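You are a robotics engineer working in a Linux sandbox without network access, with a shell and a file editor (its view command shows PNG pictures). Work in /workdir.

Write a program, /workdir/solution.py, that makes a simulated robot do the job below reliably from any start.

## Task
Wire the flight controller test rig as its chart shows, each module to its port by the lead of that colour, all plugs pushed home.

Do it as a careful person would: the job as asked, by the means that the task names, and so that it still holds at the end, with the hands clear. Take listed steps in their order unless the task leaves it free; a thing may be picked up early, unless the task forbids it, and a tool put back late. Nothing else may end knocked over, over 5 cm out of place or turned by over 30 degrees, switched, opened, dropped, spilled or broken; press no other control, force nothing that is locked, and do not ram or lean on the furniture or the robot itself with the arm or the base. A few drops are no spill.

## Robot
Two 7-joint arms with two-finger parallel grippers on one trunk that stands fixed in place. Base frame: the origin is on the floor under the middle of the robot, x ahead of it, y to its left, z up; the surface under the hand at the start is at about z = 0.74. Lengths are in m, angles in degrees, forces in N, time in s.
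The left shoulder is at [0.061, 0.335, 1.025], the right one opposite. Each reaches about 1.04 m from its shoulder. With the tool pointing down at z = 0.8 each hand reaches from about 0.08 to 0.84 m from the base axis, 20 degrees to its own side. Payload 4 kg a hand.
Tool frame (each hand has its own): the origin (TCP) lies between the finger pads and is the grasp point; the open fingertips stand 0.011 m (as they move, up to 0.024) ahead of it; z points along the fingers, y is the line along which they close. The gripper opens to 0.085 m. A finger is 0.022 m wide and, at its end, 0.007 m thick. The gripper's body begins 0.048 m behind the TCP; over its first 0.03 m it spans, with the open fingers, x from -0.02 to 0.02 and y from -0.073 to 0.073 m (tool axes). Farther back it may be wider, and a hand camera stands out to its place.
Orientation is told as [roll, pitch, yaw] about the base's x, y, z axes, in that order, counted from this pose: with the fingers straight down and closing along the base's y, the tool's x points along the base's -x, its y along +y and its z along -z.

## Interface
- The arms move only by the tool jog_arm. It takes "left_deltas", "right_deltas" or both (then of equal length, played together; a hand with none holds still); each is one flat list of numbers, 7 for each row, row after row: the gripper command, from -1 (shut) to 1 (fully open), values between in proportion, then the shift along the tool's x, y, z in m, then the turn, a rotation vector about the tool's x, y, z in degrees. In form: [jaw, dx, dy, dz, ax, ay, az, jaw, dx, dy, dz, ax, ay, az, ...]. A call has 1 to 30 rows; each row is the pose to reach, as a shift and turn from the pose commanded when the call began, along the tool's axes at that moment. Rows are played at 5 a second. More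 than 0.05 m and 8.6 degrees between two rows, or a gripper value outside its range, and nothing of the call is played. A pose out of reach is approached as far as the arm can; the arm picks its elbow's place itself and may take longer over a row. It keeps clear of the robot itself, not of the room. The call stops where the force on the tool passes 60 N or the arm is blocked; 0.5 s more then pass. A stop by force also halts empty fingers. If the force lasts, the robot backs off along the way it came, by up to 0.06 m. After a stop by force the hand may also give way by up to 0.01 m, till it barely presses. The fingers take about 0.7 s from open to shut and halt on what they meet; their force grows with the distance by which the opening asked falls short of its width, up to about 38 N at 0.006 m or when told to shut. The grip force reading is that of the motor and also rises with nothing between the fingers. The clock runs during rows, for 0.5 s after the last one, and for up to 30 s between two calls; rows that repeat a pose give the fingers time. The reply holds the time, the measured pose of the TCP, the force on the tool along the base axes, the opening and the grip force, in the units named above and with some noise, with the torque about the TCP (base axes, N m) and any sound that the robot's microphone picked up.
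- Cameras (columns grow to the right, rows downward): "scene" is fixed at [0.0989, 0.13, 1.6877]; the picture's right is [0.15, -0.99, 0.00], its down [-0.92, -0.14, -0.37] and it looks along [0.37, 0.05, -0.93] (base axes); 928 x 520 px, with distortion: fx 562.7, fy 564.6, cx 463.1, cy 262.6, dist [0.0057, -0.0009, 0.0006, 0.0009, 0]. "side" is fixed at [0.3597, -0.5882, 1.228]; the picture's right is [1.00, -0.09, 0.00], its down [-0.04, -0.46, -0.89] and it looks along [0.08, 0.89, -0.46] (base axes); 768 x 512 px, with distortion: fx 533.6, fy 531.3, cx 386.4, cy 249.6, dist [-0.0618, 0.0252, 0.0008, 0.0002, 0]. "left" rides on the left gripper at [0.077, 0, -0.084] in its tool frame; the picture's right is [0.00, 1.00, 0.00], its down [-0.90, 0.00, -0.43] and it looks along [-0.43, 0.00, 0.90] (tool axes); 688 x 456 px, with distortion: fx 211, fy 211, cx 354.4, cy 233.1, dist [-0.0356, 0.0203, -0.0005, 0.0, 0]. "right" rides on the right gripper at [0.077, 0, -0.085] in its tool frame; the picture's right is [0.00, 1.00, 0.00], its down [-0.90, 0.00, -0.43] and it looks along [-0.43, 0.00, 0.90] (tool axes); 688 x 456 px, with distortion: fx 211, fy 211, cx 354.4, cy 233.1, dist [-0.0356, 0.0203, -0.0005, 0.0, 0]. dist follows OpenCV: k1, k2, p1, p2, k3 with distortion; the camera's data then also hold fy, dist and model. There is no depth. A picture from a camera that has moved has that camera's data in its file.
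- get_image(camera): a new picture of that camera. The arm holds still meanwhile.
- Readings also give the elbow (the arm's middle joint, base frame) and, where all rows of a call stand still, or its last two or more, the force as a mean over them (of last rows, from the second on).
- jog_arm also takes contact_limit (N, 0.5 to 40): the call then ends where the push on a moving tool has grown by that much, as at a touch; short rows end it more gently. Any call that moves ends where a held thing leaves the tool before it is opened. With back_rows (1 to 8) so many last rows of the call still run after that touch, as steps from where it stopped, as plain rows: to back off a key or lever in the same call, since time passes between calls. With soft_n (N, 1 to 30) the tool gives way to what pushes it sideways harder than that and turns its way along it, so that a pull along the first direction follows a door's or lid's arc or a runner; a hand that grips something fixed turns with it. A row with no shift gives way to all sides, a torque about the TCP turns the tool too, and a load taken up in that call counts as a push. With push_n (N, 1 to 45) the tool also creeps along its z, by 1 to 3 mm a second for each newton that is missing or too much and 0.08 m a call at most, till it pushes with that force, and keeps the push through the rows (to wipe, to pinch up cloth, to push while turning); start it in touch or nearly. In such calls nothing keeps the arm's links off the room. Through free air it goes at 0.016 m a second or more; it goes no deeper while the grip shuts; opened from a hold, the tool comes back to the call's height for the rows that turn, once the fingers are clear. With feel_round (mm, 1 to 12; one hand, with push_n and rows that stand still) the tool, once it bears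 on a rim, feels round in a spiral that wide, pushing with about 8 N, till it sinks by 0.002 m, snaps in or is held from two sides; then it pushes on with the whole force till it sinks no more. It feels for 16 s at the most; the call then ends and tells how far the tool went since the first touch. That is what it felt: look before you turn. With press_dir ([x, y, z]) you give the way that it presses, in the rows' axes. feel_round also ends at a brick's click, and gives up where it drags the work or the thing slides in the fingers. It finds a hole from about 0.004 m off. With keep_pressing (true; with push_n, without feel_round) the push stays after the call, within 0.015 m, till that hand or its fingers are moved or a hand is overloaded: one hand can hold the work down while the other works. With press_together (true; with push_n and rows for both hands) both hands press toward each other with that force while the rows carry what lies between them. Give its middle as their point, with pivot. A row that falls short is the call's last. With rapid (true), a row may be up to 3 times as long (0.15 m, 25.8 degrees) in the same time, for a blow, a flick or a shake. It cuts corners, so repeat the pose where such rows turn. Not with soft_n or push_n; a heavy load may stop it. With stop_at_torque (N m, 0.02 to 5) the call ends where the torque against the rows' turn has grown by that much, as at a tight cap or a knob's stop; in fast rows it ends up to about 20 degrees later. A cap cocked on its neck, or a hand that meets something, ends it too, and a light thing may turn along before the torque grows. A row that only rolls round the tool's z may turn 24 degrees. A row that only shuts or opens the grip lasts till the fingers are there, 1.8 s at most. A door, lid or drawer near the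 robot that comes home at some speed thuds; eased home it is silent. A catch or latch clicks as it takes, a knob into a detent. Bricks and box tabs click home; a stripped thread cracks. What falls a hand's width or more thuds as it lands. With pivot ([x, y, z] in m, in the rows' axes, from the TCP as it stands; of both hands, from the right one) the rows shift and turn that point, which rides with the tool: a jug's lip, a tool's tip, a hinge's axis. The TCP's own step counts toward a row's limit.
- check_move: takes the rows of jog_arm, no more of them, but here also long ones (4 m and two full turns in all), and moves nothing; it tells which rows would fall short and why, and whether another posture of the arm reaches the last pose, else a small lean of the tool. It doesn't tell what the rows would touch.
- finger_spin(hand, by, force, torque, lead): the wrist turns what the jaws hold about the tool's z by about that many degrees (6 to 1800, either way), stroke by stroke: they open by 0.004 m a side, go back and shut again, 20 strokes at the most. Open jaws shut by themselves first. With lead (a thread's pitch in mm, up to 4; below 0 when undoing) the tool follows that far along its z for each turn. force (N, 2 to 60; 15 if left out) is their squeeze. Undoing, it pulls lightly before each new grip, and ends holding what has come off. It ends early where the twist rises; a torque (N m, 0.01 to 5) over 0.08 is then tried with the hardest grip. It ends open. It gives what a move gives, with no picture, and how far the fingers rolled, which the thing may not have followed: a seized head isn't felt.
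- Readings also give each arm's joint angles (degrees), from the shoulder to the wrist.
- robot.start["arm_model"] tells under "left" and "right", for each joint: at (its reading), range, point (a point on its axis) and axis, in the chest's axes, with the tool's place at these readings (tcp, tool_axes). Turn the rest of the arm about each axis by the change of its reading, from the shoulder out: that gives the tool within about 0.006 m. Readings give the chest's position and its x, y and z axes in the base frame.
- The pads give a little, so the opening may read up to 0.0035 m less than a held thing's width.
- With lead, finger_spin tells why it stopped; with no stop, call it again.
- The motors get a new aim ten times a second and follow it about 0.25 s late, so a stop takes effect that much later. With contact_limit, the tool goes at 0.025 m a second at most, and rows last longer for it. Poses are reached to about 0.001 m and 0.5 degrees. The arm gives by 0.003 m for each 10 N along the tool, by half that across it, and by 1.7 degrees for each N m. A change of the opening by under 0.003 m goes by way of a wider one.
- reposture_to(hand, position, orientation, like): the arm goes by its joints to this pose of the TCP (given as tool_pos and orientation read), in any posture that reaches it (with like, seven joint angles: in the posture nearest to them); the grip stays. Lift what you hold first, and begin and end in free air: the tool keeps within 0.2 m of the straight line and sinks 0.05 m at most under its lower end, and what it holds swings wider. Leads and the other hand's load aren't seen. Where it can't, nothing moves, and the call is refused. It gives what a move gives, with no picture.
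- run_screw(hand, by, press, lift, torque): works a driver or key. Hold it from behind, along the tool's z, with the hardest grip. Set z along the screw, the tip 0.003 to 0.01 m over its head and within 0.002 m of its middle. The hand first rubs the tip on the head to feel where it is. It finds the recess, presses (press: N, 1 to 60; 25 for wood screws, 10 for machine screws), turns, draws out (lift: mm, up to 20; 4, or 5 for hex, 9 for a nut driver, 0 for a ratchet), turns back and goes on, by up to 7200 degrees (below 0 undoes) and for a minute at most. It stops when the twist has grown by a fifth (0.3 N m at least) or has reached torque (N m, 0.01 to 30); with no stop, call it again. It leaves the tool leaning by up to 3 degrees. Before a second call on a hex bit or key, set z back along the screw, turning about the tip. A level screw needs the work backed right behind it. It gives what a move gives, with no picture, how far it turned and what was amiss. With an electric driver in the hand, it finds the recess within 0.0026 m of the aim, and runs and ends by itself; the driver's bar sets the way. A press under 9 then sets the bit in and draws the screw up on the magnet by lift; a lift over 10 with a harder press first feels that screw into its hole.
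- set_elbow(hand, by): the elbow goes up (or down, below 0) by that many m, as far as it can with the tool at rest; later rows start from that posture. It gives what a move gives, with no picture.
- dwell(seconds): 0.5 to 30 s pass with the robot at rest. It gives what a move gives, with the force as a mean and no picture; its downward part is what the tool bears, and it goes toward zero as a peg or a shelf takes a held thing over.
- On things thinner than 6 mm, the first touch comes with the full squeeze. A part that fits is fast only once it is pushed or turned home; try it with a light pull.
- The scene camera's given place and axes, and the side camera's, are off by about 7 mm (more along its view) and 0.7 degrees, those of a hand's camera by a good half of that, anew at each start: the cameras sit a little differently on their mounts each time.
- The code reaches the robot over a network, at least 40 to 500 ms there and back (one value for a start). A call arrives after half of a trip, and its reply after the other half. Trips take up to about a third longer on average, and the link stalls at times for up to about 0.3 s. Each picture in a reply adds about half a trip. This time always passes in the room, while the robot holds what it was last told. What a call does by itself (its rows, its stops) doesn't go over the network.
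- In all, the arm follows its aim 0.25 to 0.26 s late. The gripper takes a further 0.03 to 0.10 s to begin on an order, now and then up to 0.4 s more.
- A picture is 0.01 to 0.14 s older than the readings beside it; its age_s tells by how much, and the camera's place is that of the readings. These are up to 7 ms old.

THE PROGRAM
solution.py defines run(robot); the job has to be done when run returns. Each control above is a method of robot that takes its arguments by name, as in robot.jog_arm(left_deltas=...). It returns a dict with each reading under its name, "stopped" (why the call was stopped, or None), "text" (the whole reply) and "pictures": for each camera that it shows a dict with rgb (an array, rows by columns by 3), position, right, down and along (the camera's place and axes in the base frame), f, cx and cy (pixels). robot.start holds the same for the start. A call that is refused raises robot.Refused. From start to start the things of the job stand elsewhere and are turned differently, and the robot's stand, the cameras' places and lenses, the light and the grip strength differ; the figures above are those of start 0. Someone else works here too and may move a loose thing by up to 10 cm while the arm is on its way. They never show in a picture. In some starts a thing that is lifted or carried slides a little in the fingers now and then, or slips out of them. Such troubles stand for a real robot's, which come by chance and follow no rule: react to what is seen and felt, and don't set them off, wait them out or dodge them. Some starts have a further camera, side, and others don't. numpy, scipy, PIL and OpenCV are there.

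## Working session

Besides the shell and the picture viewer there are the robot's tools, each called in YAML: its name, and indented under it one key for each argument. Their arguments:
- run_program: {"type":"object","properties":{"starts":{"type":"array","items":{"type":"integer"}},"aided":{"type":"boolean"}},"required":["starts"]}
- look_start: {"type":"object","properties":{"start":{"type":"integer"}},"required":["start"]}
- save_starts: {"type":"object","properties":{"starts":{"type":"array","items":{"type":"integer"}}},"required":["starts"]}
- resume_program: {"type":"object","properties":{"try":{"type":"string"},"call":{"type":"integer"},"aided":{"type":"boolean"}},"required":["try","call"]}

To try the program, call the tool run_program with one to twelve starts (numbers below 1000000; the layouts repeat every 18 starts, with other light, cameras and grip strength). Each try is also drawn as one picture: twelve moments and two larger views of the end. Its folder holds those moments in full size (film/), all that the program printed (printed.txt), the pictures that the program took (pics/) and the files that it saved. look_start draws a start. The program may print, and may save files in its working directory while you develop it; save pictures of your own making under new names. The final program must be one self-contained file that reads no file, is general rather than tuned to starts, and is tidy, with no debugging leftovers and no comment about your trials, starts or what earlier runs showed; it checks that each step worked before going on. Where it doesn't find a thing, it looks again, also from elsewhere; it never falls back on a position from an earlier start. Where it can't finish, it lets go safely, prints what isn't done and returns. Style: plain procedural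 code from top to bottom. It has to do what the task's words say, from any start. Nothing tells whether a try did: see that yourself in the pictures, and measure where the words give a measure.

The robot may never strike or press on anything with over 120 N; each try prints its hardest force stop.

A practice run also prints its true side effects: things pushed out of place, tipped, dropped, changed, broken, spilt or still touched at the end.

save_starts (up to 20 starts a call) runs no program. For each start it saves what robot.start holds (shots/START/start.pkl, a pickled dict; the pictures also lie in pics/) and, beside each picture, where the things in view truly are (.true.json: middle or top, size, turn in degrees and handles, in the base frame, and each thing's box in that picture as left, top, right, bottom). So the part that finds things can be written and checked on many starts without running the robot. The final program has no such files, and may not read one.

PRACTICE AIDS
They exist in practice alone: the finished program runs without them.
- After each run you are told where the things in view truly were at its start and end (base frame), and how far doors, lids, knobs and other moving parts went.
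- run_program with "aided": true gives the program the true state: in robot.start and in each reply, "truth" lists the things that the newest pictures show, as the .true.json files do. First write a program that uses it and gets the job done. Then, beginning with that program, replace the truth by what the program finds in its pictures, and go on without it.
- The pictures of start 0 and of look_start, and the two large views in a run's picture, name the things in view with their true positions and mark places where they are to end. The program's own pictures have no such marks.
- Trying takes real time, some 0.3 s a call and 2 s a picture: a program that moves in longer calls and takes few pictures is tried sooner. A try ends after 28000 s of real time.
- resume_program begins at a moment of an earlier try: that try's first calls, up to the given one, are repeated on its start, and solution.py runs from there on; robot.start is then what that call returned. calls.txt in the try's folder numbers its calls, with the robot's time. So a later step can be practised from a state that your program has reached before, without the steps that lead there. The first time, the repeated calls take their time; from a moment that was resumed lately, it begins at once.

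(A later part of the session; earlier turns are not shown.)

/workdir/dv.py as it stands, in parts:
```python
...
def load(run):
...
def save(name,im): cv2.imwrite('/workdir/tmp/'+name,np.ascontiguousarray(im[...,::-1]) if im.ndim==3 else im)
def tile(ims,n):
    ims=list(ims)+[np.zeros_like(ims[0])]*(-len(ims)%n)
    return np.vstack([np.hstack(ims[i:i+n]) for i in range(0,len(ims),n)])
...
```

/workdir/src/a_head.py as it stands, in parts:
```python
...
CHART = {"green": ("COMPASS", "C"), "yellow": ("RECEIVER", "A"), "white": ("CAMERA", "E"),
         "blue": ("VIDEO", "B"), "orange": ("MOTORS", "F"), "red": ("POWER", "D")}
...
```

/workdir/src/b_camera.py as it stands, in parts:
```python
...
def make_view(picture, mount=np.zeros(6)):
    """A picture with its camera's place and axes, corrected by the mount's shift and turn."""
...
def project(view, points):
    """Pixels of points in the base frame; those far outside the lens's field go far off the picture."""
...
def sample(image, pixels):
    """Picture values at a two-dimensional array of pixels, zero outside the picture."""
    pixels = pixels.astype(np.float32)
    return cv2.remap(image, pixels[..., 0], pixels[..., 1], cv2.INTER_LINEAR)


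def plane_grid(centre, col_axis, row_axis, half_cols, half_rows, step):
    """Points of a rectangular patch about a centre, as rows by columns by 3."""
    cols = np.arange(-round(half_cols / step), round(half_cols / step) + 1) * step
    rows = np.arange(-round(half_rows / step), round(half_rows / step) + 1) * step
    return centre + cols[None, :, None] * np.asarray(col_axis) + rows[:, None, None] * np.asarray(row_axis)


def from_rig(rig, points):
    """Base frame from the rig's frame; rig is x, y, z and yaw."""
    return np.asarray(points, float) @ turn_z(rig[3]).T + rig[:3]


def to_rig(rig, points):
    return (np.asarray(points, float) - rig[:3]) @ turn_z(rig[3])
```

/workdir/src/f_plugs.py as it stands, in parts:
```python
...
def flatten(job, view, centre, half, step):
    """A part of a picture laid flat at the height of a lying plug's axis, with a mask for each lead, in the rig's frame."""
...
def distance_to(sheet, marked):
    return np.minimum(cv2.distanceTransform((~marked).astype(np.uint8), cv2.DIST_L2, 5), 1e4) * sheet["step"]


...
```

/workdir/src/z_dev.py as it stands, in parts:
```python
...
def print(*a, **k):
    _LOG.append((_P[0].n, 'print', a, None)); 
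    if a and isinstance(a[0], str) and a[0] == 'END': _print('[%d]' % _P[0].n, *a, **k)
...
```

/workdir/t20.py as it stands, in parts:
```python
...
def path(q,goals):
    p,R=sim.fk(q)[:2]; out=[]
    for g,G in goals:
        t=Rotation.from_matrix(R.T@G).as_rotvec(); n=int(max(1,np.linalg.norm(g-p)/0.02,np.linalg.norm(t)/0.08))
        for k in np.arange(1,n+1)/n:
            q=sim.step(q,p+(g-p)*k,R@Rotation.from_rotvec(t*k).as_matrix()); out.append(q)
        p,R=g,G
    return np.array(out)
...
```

```bash
cd /workdir && cat > t30.py <<'E'
from dv import *
for run in sys.argv[1:]:
    L,pics,rig,mount=load(run)
    tr=[p['truth'] for p in pics if p['truth']][-1]
    if run==sys.argv[1]: print([t for t in tr if 'plug' in str(t)][0])
    out=[]
    for t in tr:
        if 'plug' in t['name'] and t['middle'][2]>0.77: out.append(f"{t['name'][0]}{(t['middle'][0]-round(rig[0]/0.05-0.95)*0.05-0.0475)*1000:.1f}")
    print(run,' '.join(out))
E
python3 t30.py 012_start0 012_start2 012_start8 013_start0 013_start1 013_start5 013_start10
```

```text
{'name': 'green plug', 'centre': [0.533, 0.4, 0.776], 'size': [0.014, 0.013, 0.044], 'yaw': -90.0, 'tilt': 89, 'foot_top_z': [0.769, 0.783]}Traceback (most recent call last):
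  File "/workdir/t30.py", line 8, in <module>
    if 'plug' in t['name'] and t['middle'][2]>0.77: out.append(f"{t['name'][0]}{(t['middle'][0]-round(rig[0]/0.05-0.95)*0.05-0.0475)*1000:.1f}")
                               ~^^^^^^^^^^
KeyError: 'middle'
```

```bash
cd /workdir && python3 show.py 014_start28 ov 155 610
```

```text
(no output)
```

View /workdir/tmp/m.png

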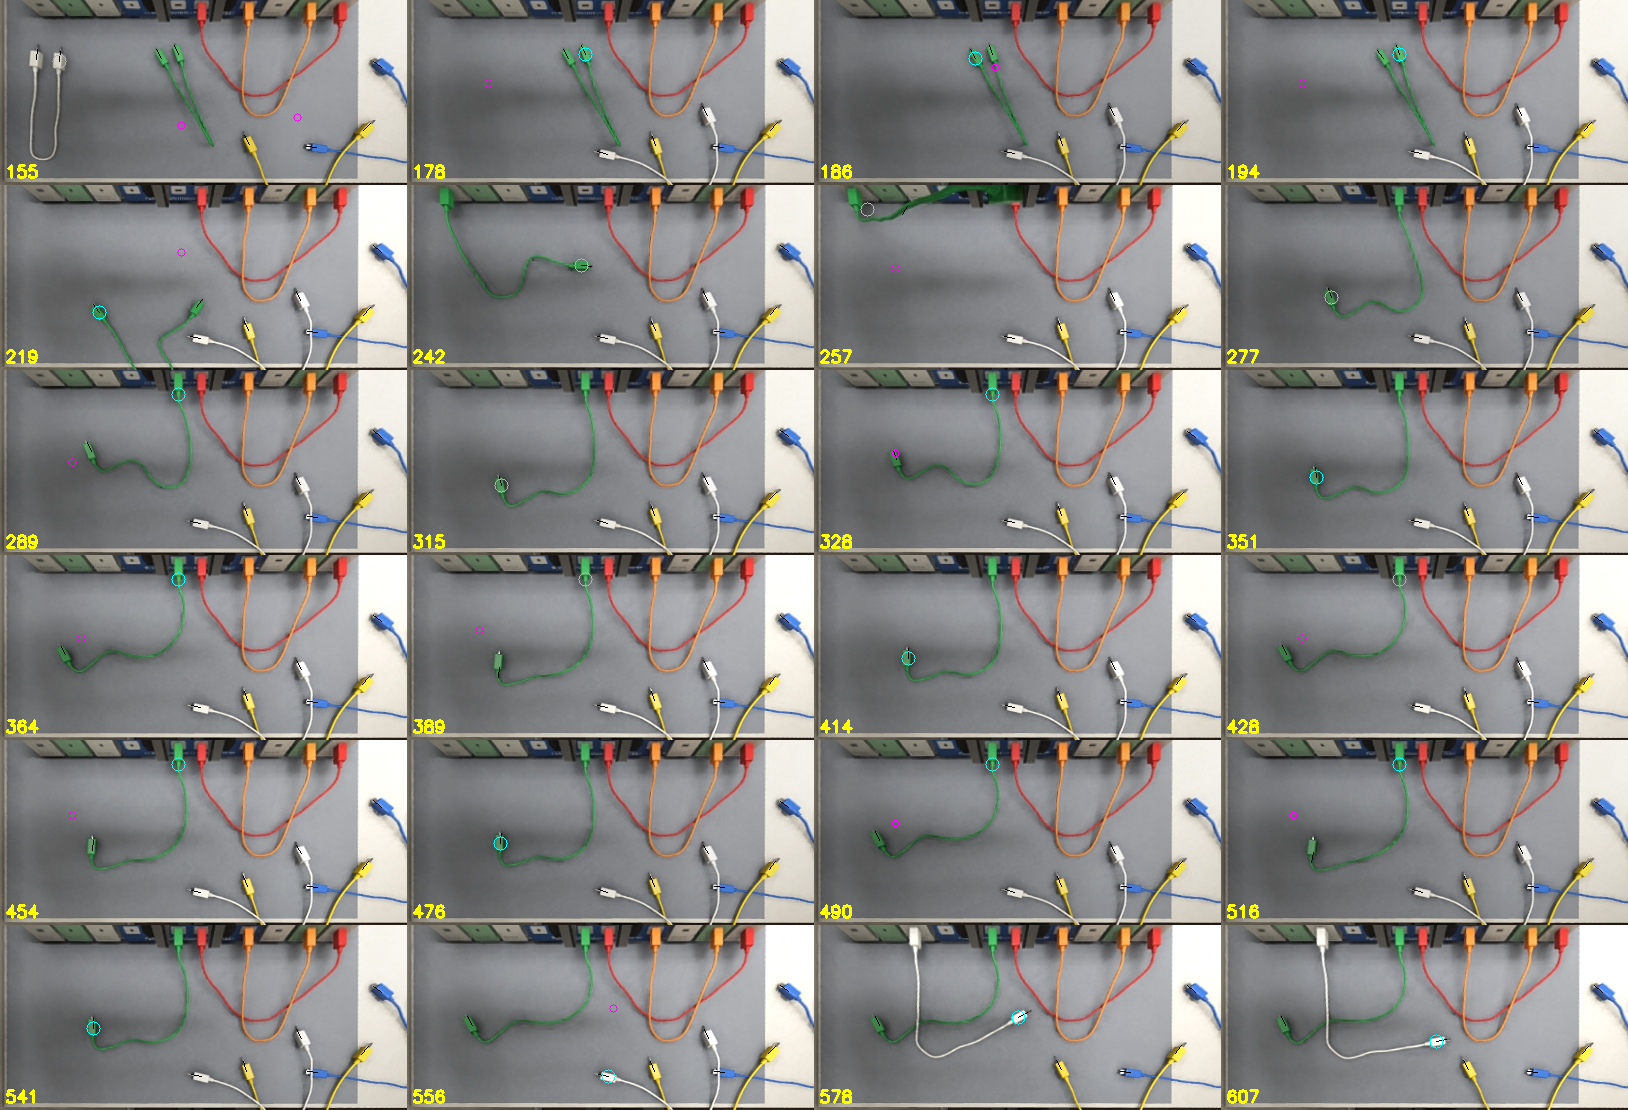

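```bash
cd /workdir && cat > t31.py <<'E'
from dv import *
for run in sys.argv[1:]:
    L,pics,rig,mount=load(run)
    st={n:kw for n,name,kw,e in L if name=='print' and kw[0]=='state'}; mv={n:kw[1] for n,name,kw,e in L if name=='print' and kw[0]=='move'}
    ps=[p for p in pics if p['n'] in st]; out=[]; seen=set()
    for p,q in zip(ps,ps[1:]):
        m=mv.get(p['n'])
        if not m or not q['truth'] or m['colour']=='red': continue
        pl=[t for t in q['truth'] if t['name']==m['colour']+' plug' and t['centre'][2]<0.77]
        if not pl: continue
        d=lambda t,x:np.linalg.norm(to_rig(rig,t['centre'])[:2]-x[:2])
        first=m['colour'] not in seen; seen.add(m['colour'])
        if not first and run[:3]=='013': continue
        desc=lambda t:f"{t.get('tilt',0)}/{(t['centre'][2]-0.74)*1000:.0f}"
        if not m['socket']:
            h=min(pl,key=lambda t:d(t,m['spot'])); out.append(m['colour'][0].upper()+' held '+desc(h)+''.join(' oth '+desc(t) for t in pl if t is not h))
        elif len(pl)==1: out.append(m['colour'][0]+' '+desc(pl[0]))
    print(run,' | '.join(out))
E
python3 t31.py 012_start0 012_start2 012_start8 012_start14 013_start0 013_start1 013_start3 013_start5 013_start8 013_start10 013_start14 013_start17
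```

```text
012_start0 Y held 90/6 oth 90/6 | Y held 89/7 oth 90/7 | O held 88/7 oth 90/6 | o 87/10 | O held 90/6 | W held 90/6 oth 90/6 | g 90/6 | W held 90/6 oth 90/6 | w 90/6 | y 90/6 | B held 83/8 oth 90/6 | b 79/9
012_start2 B held 90/6 oth 90/6 | B held 87/10 oth 90/7 | Y held 80/8 oth 90/6 | Y held 90/6 oth 88/10 | O held 89/7 oth 90/6 | o 89/7 | W held 90/6 oth 90/6 | g 90/6 | w 86/7 | Y held 90/6 oth 86/10 | y 90/6 | B held 79/9 oth 90/6 | b 77/10
012_start8 B held 90/6 oth 90/6 | B held 90/6 oth 90/6 | Y held 90/6 oth 90/6 | Y held 89/7 oth 90/7 | G held 90/6 oth 90/6 | o 79/10 | o 90/6 | g 90/6 | W held 90/6 oth 90/6 | w 90/6 | y 90/6 | B held 83/8 oth 90/6 | b 79/9
012_start14 Y held 90/6 oth 90/6 | Y held 90/6 oth 90/6 | O held 84/8 oth 90/6 | o 90/6 | W held 90/6 oth 90/6 | W held 90/6 oth 90/6 | W held 90/6 oth 90/6 | W held 90/6 oth 90/6 | g 90/6 | w 90/6 | y 90/6 | b 90/6
013_start0 Y held 90/9 oth 90/6 | o 90/6 | W held 90/9 oth 88/7 | g 90/6 | b 85/8
013_start1 B held 52/14 oth 90/7 | Y held 89/7 oth 89/7 | o 70/11 | g 90/6 | w 90/6
013_start3 Y held 84/9 oth 79/9 | o 90/6 | g 90/6 | w 92/11 | b 88/7
013_start5 Y held 90/7 oth 90/7 | o 90/6 | W held 90/9 oth 89/7 | g 90/7 | b 90/7
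013_start8 Y held 90/8 oth 90/7 | B held 48/15 oth 83/8 | o 90/6 | g 90/7 | w 90/6
013_start10 B held 90/9 oth 90/6 | Y held 86/8 oth 90/7 | o 90/6 | W held 90/9 oth 90/6 | g 90/6
013_start14 Y held 82/9 oth 90/7 | o 86/7 | W held 90/9 oth 90/7
013_start17 Y held 90/9 oth 90/7 | B held 90/7 oth 90/6 | o 88/8 | W held 90/9 oth 85/8
```

```bash
cd /workdir && cat > t32.py <<'E'
from dv import *
run=sys.argv[1]; a,b=int(sys.argv[2]),int(sys.argv[3])
L,pics,rig,mount=load(run)
hv={n for n,name,kw,e in L if name=='print' and kw[0]=='hover'}
wd=[(n,kw[1]) for n,name,kw,e in L if name=='print' and kw[0]=='width']
ims=[]
for p in pics:
    if a<=p['n']<=b and p['n'] in hv:
        w=[w for n,w in wd if p['n']<n<p['n']+8]
        im=cv2.resize(np.ascontiguousarray(p['rgb'][130:290,294:414]),None,fx=2,fy=2,interpolation=cv2.INTER_CUBIC); cv2.putText(im,f"{p['n']} {w[0]*1000 if w else 0:.1f}",(5,20),0,0.55,(255,255,0),2); ims.append(im)
save('m.png',tile(ims[:12],6))
print([round(w*1000,1) for n,w in wd])
E
python3 t32.py 014_start28 178 480
```

```text
[13.9, 14.4, 14.0, 14.0, 14.0, 14.1, 13.9, 12.9, 14.4, 13.3, 13.9, 13.2, 14.0, 13.3, 14.2, 12.7, 14.0, 13.9, 13.1, 13.9, 14.0, 13.2, 13.9, 13.7, 13.3, 14.0, 14.1, 14.0, 14.1, 14.4, 13.5, 13.8, 14.0, 14.1, 13.9, 13.8, 13.8, 13.9, 14.2]
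```

View /workdir/tmp/m.png

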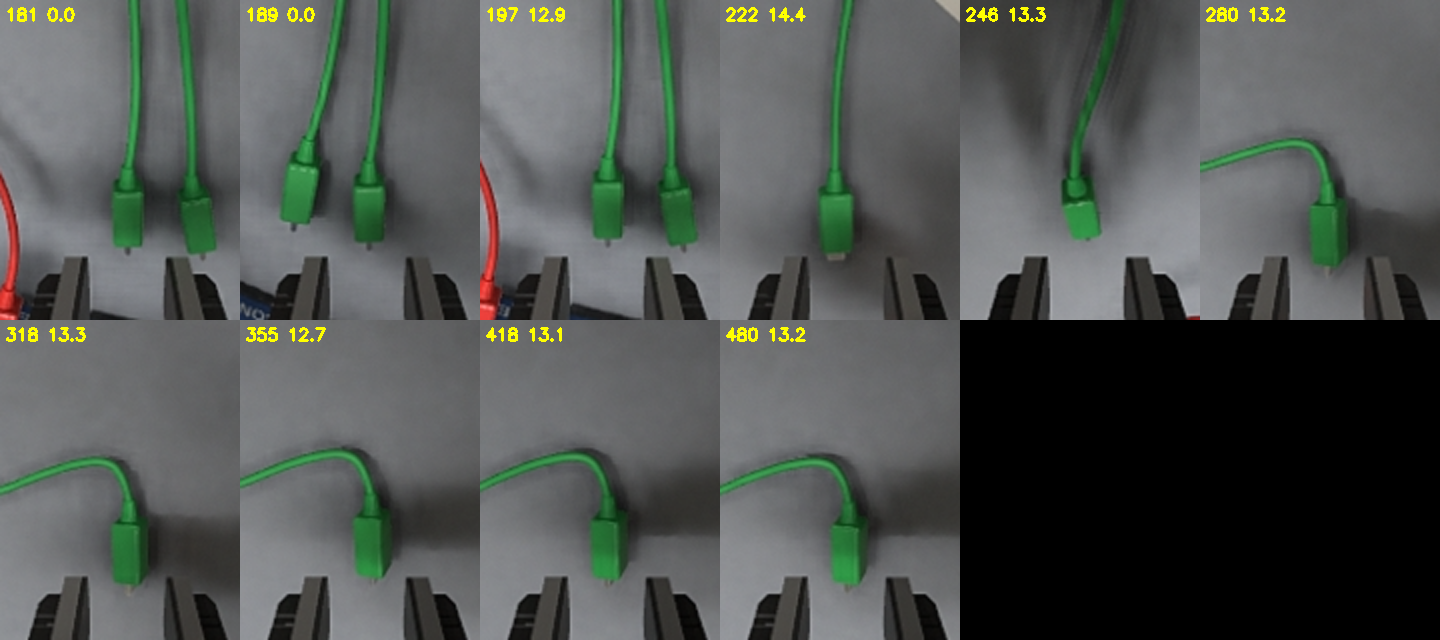

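```bash
cd /workdir && cat > firsts.py <<'E'
from dv import *
import os
def first(run):
    c=f'/workdir/tmp/first_{run}.pkl'
    if not os.path.exists(c):
        L,pics,rig,mount=load(run)
        st={n for n,name,kw,e in L if name=='print' and kw[0]=='state'}
        p=[p for p in pics if p['n'] in st][0]; p.pop('last'); pickle.dump((p,rig,mount),open(c,'wb'))
    p,rig,mount=pickle.load(open(c,'rb'))
    return {'rig':rig,'mount':mount,'wired':set(),'failed':[],'moved':[]},make_view(p,mount)
RUNS=['013_start0','014_start19','012_start2','014_start21','014_start22','014_start23','014_start24','014_start25','013_start8','014_start27','014_start28','014_start29','014_start30','014_start32','014_start35']
E
cat > t33.py <<'E'
from firsts import *
ims=[]
for run in RUNS:
    job,v=first(run); sheet=flatten(job,v,(-0.16,-0.03),(0.16,0.38),0.001)
    cs=list(CHART)
    for i,a in enumerate(cs):
        d=distance_to(sheet,sheet['masks'][a]>0.5)
        for b in cs[i+1:]:
            hit=(d<0.003)&(sheet['masks'][b]>0.5)
            if hit.sum()>6:
                C=sheet['xy'][hit].mean(0); step=0.0008
                g=plane_grid(from_rig(job['rig'],[C[0]+0.035,C[1],0.003]),[0,-1,0],[-1,0,0],0.08,0.13,step); im=np.ascontiguousarray(sample(v['rgb'],project(v,g)))
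                cv2.putText(im,f"{int(run[9:])%18} {a[0]}{b[0]} {hit.sum()}",(3,im.shape[0]-6),0,0.5,(255,255,255),1); ims.append(im)
print(len(ims)); save('m.png',tile(ims[:24],8))
E
python3 t33.py
```

```text
46
```

View /workdir/tmp/m.png

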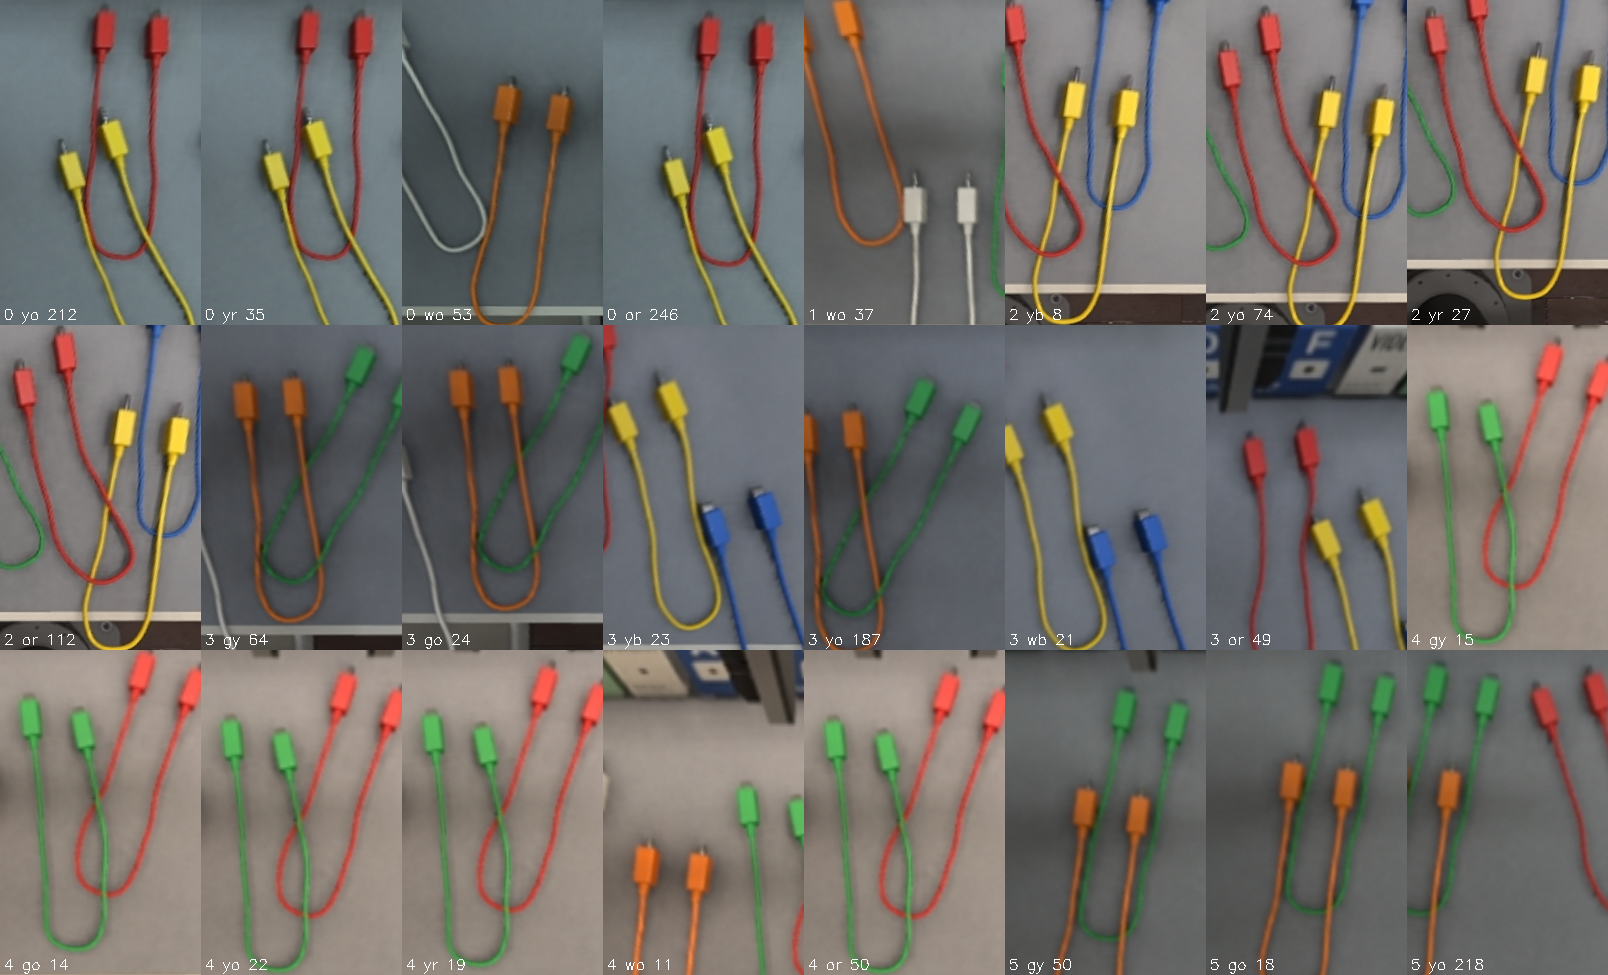

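```bash
cd /workdir && ls && wc -l src/*.py && cat build.sh && cat src/a_head.py src/b_camera.py src/c_rig.py
```

```text
build.sh
dev_base.py
dv.py
fake.py
firsts.py
geo.py
kin.py
lg.py
lg.sh
old
pics
runs
shots
show.py
sim.py
solution.py
src
start0
t1.py
t10.py
t11.py
t12.py
t13.py
t14.py
t15.py
t16.py
t17.py
t18.py
t19.py
t2.py
t20.py
t21.py
t22.py
t23.py
t24.py
t25.py
t26.py
t27.py
t28.py
t29.py
t3.py
t30.py
t31.py
t32.py
t33.py
t4.py
t5.py
t6.py
t7.py
t8.py
t9.py
tmp
   54 src/a_head.py
   64 src/b_camera.py
  100 src/c_rig.py
   97 src/d_motion.py
   85 src/e_survey.py
  180 src/f_plugs.py
   94 src/g_grip.py
  134 src/h_plan.py
  206 src/i_handle.py
   20 src/x_collect.py
   57 src/x_run.py
   39 src/z_dev.py
 1130 total
#!/bin/bash
cd /workdir
if [ "$1" = final ]; then cat src/[a-w]_*.py src/x_run.py | grep -v '# dev$' > solution.py; else cat src/[a-w]_*.py src/${1:-x_run}.py src/z_dev.py > solution.py; fi
python3 -c "import ast;ast.parse(open('solution.py').read())" && wc -l solution.py
"""Wires the flight controller test rig: each module to its port by the lead that the chart names."""
import cv2
import numpy as np
from scipy.optimize import least_squares
from scipy.spatial.transform import Rotation

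# The chart: lead colour -> (module, port).
CHART = {"green": ("COMPASS", "C"), "yellow": ("RECEIVER", "A"), "white": ("CAMERA", "E"),
         "blue": ("VIDEO", "B"), "orange": ("MOTORS", "F"), "red": ("POWER", "D")}
ORDER = ("red", "orange", "green", "white", "yellow", "blue")

# The rig's frame: origin on the table under the middle of its face, x into it, y to the left, z up.
SOCKETS = {"COMPASS": (0.245, "usb"), "RECEIVER": (0.195, "jack"), "CAMERA": (0.145, "jack"),
           "A": (0.095, "jack"), "B": (0.057, "usb"), "C": (0.019, "usb"),
           "D": (-0.019, "barrel"), "E": (-0.057, "jack"), "F": (-0.095, "barrel"),
           "VIDEO": (-0.145, "usb"), "MOTORS": (-0.195, "barrel"), "POWER": (-0.245, "barrel")}
SOCKET_HEIGHT = 0.036
SOCKET_MOUTH = {"usb": (0.0102, 0.0043), "jack": (0.0051, 0.0051), "barrel": (0.0071, 0.0071)}
RIG_HEIGHT, RIG_DEPTH, RIG_HALF = 0.074, 0.05, 0.266
TABLE_Z = 0.74

MAT = (-0.292, -0.309, 0.335)  # its front, right and left edges
TABLE = (-0.298, -0.395)  # the front edge, and where the next workplace begins on the right
WALL = 0.34

# A plug's body: half its length, width and height. Hues are taken against the grey of the mat.
BODY = np.array([0.014, 0.007, 0.0065])
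TIP = {"usb": 0.007, "barrel": 0.009, "jack": 0.014}
HUES = {"red": (-25, 13), "orange": (13, 37), "yellow": (37, 80), "green": (100, 165), "blue": (195, 250)}

WORST_MISFIT = 0.3
# A lead lies in a V with legs this long.
LEG = 0.178
# The held plug's way from a freely hanging lead to a lying one: its distance from the other plug's place, and its height.
LAYING_PATH = ((0.04, 0.42), (0.04, 0.375), (0.11, 0.32), (0.17, 0.24), (0.22, 0.15))
CARRY_HEIGHT = 0.125

FULL_OPENING, GRIP_OPENING = 0.085, 0.024
FINGER_LENGTH, FINGER_HALF = 0.0242, 0.011
# The hand's outline by distance behind the fingertips: how far it stands out ahead, to the camera's side and sideways.
OUTLINE = np.array([[0.0, 0.011, 0.011, 0.020], [0.03, 0.011, 0.011, 0.022], [0.045, 0.018, 0.018, 0.042],
                    [0.08, 0.02, 0.02, 0.062], [0.085, 0.02, 0.11, 0.067], [0.11, 0.04, 0.11, 0.067],
                    [0.13, 0.045, 0.11, 0.05], [0.35, 0.06, 0.11, 0.06]])
SHOULDER, WRIST_LENGTH = np.array([0.061, 0.335]), 0.31
# Joint angles that turn the left wrist over, high above the table and with the elbow away from the wall.
POSTURES = [[50, 0, 15, 85, 0, 90], [75, 12, 55, 84, 45, 30], [82, 20, 80, 85, 115, -45], [82, 28, 90, 103, 151, -79]]
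WORKING_ROLL = 14.0
VIEWPOINTS = ((-0.135, 0.0, 0.245), (-0.10, -0.18, 0.22), (-0.08, 0.16, 0.22))

DOWN = np.diag([-1.0, 1.0, -1.0])
UP = np.array([0.0, 0.0, 1.0])
CORNERS = np.array([[x, y, z] for x in (-1, 1) for y in (-1, 1) for z in (-1, 1)], float)


# ---------------------------------------------------------------- geometry and cameras

def attitude(roll, pitch, yaw):
    """The tool's axes (columns) for an orientation as the robot tells it."""
    return Rotation.from_euler("xyz", [roll, pitch, yaw], degrees=True).as_matrix() @ DOWN


def orientation_of(axes):
    return Rotation.from_matrix(axes @ DOWN).as_euler("xyz", degrees=True)


def turn_z(angle):
    return Rotation.from_euler("z", angle, degrees=True).as_matrix()


def wrap(angle):
    return (np.asarray(angle) + 180.0) % 360.0 - 180.0


def make_view(picture, mount=np.zeros(6)):
    """A picture with its camera's place and axes, corrected by the mount's shift and turn."""
    axes = np.array([picture["right"], picture["down"], picture["along"]], float).T
    return {"rgb": picture["rgb"], "origin": np.array(picture["position"], float) + axes @ mount[:3],
            "axes": axes @ Rotation.from_rotvec(mount[3:]).as_matrix(),
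            "f": np.array([picture["f"], picture.get("fy", picture["f"])], float),
            "c": np.array([picture["cx"], picture["cy"]], float),
            "dist": np.array(picture.get("dist", np.zeros(5)), float)}


def project(view, points):
    """Pixels of points in the base frame; those far outside the lens's field go far off the picture."""
    cam = (np.asarray(points, float) - view["origin"]) @ view["axes"]
    depth = np.maximum(cam[..., 2], 1e-6)
    x, y = cam[..., 0] / depth, cam[..., 1] / depth
    k1, k2, p1, p2, k3 = view["dist"]
    r2 = x * x + y * y
    gain = 1 + r2 * (k1 + r2 * (k2 + r2 * k3))
    flat = np.stack([x * gain + 2 * p1 * x * y + p2 * (r2 + 2 * x * x),
                     y * gain + p1 * (r2 + 2 * y * y) + 2 * p2 * x * y], -1)
    return np.where((r2 < 4.5)[..., None], flat * view["f"] + view["c"], -1000.0)


def sample(image, pixels):
    """Picture values at a two-dimensional array of pixels, zero outside the picture."""
    pixels = pixels.astype(np.float32)
    return cv2.remap(image, pixels[..., 0], pixels[..., 1], cv2.INTER_LINEAR)


def plane_grid(centre, col_axis, row_axis, half_cols, half_rows, step):
    """Points of a rectangular patch about a centre, as rows by columns by 3."""
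    cols = np.arange(-round(half_cols / step), round(half_cols / step) + 1) * step
    rows = np.arange(-round(half_rows / step), round(half_rows / step) + 1) * step
    return centre + cols[None, :, None] * np.asarray(col_axis) + rows[:, None, None] * np.asarray(row_axis)


def from_rig(rig, points):
    """Base frame from the rig's frame; rig is x, y, z and yaw."""
    return np.asarray(points, float) @ turn_z(rig[3]).T + rig[:3]


def to_rig(rig, points):
    return (np.asarray(points, float) - rig[:3]) @ turn_z(rig[3])


# ---------------------------------------------------------------- finding the rig

def rig_features(rgb):
    """Blueness, greenness and brightness, which tell the rig's parts from the mat."""
    r, g, b = np.moveaxis(rgb.astype(np.float32), -1, 0)
    total = r + g + b + 30
    return np.dstack([2 * (b - r) / total, 3 * (g - (r + b) / 2) / total, total / 700])


def rig_template(step):
    """The rig's top with a margin of mat, rows along the rig's x and columns along its y."""
    grid = plane_grid(np.zeros(3), [0, 1, 0], [1, 0, 0], RIG_HALF + 0.01, RIG_DEPTH / 2, step)
    x, y = np.abs(grid[..., 0]), np.abs(grid[..., 1])
    picture = np.full(grid.shape, (95, 100, 108), np.uint8)
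    picture[y < 0.114] = (50, 80, 150)
    picture[(y < 0.062) & (x < 0.016)] = (40, 115, 70)
    for middle, colour in ((0.145, (175, 175, 172)), (0.195, (120, 165, 125)), (0.245, (175, 175, 172))):
        picture[np.abs(y - middle) < 0.021] = colour
    return rig_features(picture)


def find_rig(view):
    """The rig's rough place from its top in one picture, and how well that matched."""
    step, best = 0.003, (-1.0, None)
    template = rig_template(step)
    for yaw in np.arange(-21.0, 21.1, 1.5):
        axes = turn_z(yaw)
        grid = plane_grid(np.array([0.6, 0.15, TABLE_Z + RIG_HEIGHT]), axes[:, 1], axes[:, 0], 0.7, 0.33, step)
        flat = rig_features(sample(view["rgb"], project(view, grid)))
        _, score, _, (col, row) = cv2.minMaxLoc(cv2.matchTemplate(flat, template, cv2.TM_CCOEFF_NORMED))
        if score > best[0]:
            middle = grid[row + template.shape[0] // 2, col + template.shape[1] // 2] - axes[:, 0] * RIG_DEPTH / 2
            best = (score, np.array([middle[0], middle[1], TABLE_Z, yaw]))
    return best


def socket_point(rig, name):
    return from_rig(rig, [0.0, SOCKETS[name][0], SOCKET_HEIGHT])


def find_socket(view, rig, name, reach):
    """The pixel of a socket's dark mouth within reach of where it is expected, or None."""
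    step, axes, kind = 0.00025, turn_z(rig[3]), SOCKETS[name][1]
    width, height = SOCKET_MOUTH[kind]
    centre = socket_point(rig, name)
    corners = project(view, centre + np.array([np.zeros(3), axes[:, 1] * 0.001, UP * 0.001]))
    per_mm = np.linalg.svd(corners[1:] - corners[0], compute_uv=False)[1]
    if per_mm < 0.45:
        return None
    local = plane_grid(np.zeros(3), [0, 1, 0], [0, 0, 1], width / 2 + 0.0035, height / 2 + 0.0035, step)
    across, upward = np.abs(local[..., 1]) / (width / 2), np.abs(local[..., 2]) / (height / 2)
    mouth = np.maximum(across, upward) < 1 if kind == "usb" else np.hypot(across, upward) < 1
    template = cv2.GaussianBlur(1 - mouth.astype(np.float32), (0, 0), 0.0005 / per_mm / step)
    grid = plane_grid(centre, axes[:, 1], UP, width / 2 + 0.0035 + reach, height / 2 + 0.0035 + reach, step)
    patch = sample(view["rgb"][..., 1].astype(np.float32), project(view, grid))
    match = cv2.matchTemplate(patch, template, cv2.TM_CCOEFF_NORMED)
    _, score, _, (col, row) = cv2.minMaxLoc(match)
    if score < 0.85 or not (0 < row < match.shape[0] - 1 and 0 < col < match.shape[1] - 1):
        return None
    window = np.s_[row:row + template.shape[0], col:col + template.shape[1]]
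    rim = np.median(patch[window][template > 0.95])
    if rim < 25:
        return None
    near = cv2.dilate(mouth.astype(np.uint8), np.ones((13, 13), np.uint8))
    dark = np.clip((0.85 - patch[window] / rim) / 0.3, 0, 1) * near
    if dark.sum() < 0.4 * mouth.sum():
        return None
    return project(view, np.tensordot(dark, grid[window], 2) / dark.sum())


def fit_rig(pictures, rig, mount):
    """Fits the rig's place and the camera's mount to the sockets seen in pictures from several sides.

    Returns both, the number of sockets that agree, and their mean miss in pixels."""
    state, miss = np.r_[rig, mount], np.array([9.0])
    for reach, scale in ((0.012, 2.0), (0.006, 0.5), (0.003, 0.2)):
        seen = []
        for picture in pictures:
            view = make_view(picture, state[4:])
            found = {name: find_socket(view, state[:4], name, reach) for name in SOCKETS}
            found = {name: pixel for name, pixel in found.items() if pixel is not None}
            if found:
                points = [[0.0, SOCKETS[name][0], SOCKET_HEIGHT] for name in found]
                seen.append((picture, np.array(points), np.array(list(found.values()))))
        if not seen:
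            return rig, mount, 0, 9.0

        def misfit(s):
            parts = [project(make_view(picture, s[4:]), from_rig(s[:4], points)) - pixels
                     for picture, points, pixels in seen]
            return np.r_[np.vstack(parts).ravel(), s[4:7] * 30, s[7:] * 15, (s[2] - TABLE_Z) * 30]

        units = np.r_[[0.001] * 3, 0.2, [0.001] * 3, [0.005] * 3]
        state = least_squares(misfit, state, x_scale=units, loss="soft_l1", f_scale=scale).x
        fit = least_squares(misfit, state, x_scale=units, loss="cauchy", f_scale=scale)
        state, miss = fit.x, np.linalg.norm(fit.fun[:-7].reshape(-1, 2), axis=1)
    good = miss < 0.7
    return state[:4], state[4:], int(good.sum()), float(miss[good].mean()) if good.any() else 9.0
```

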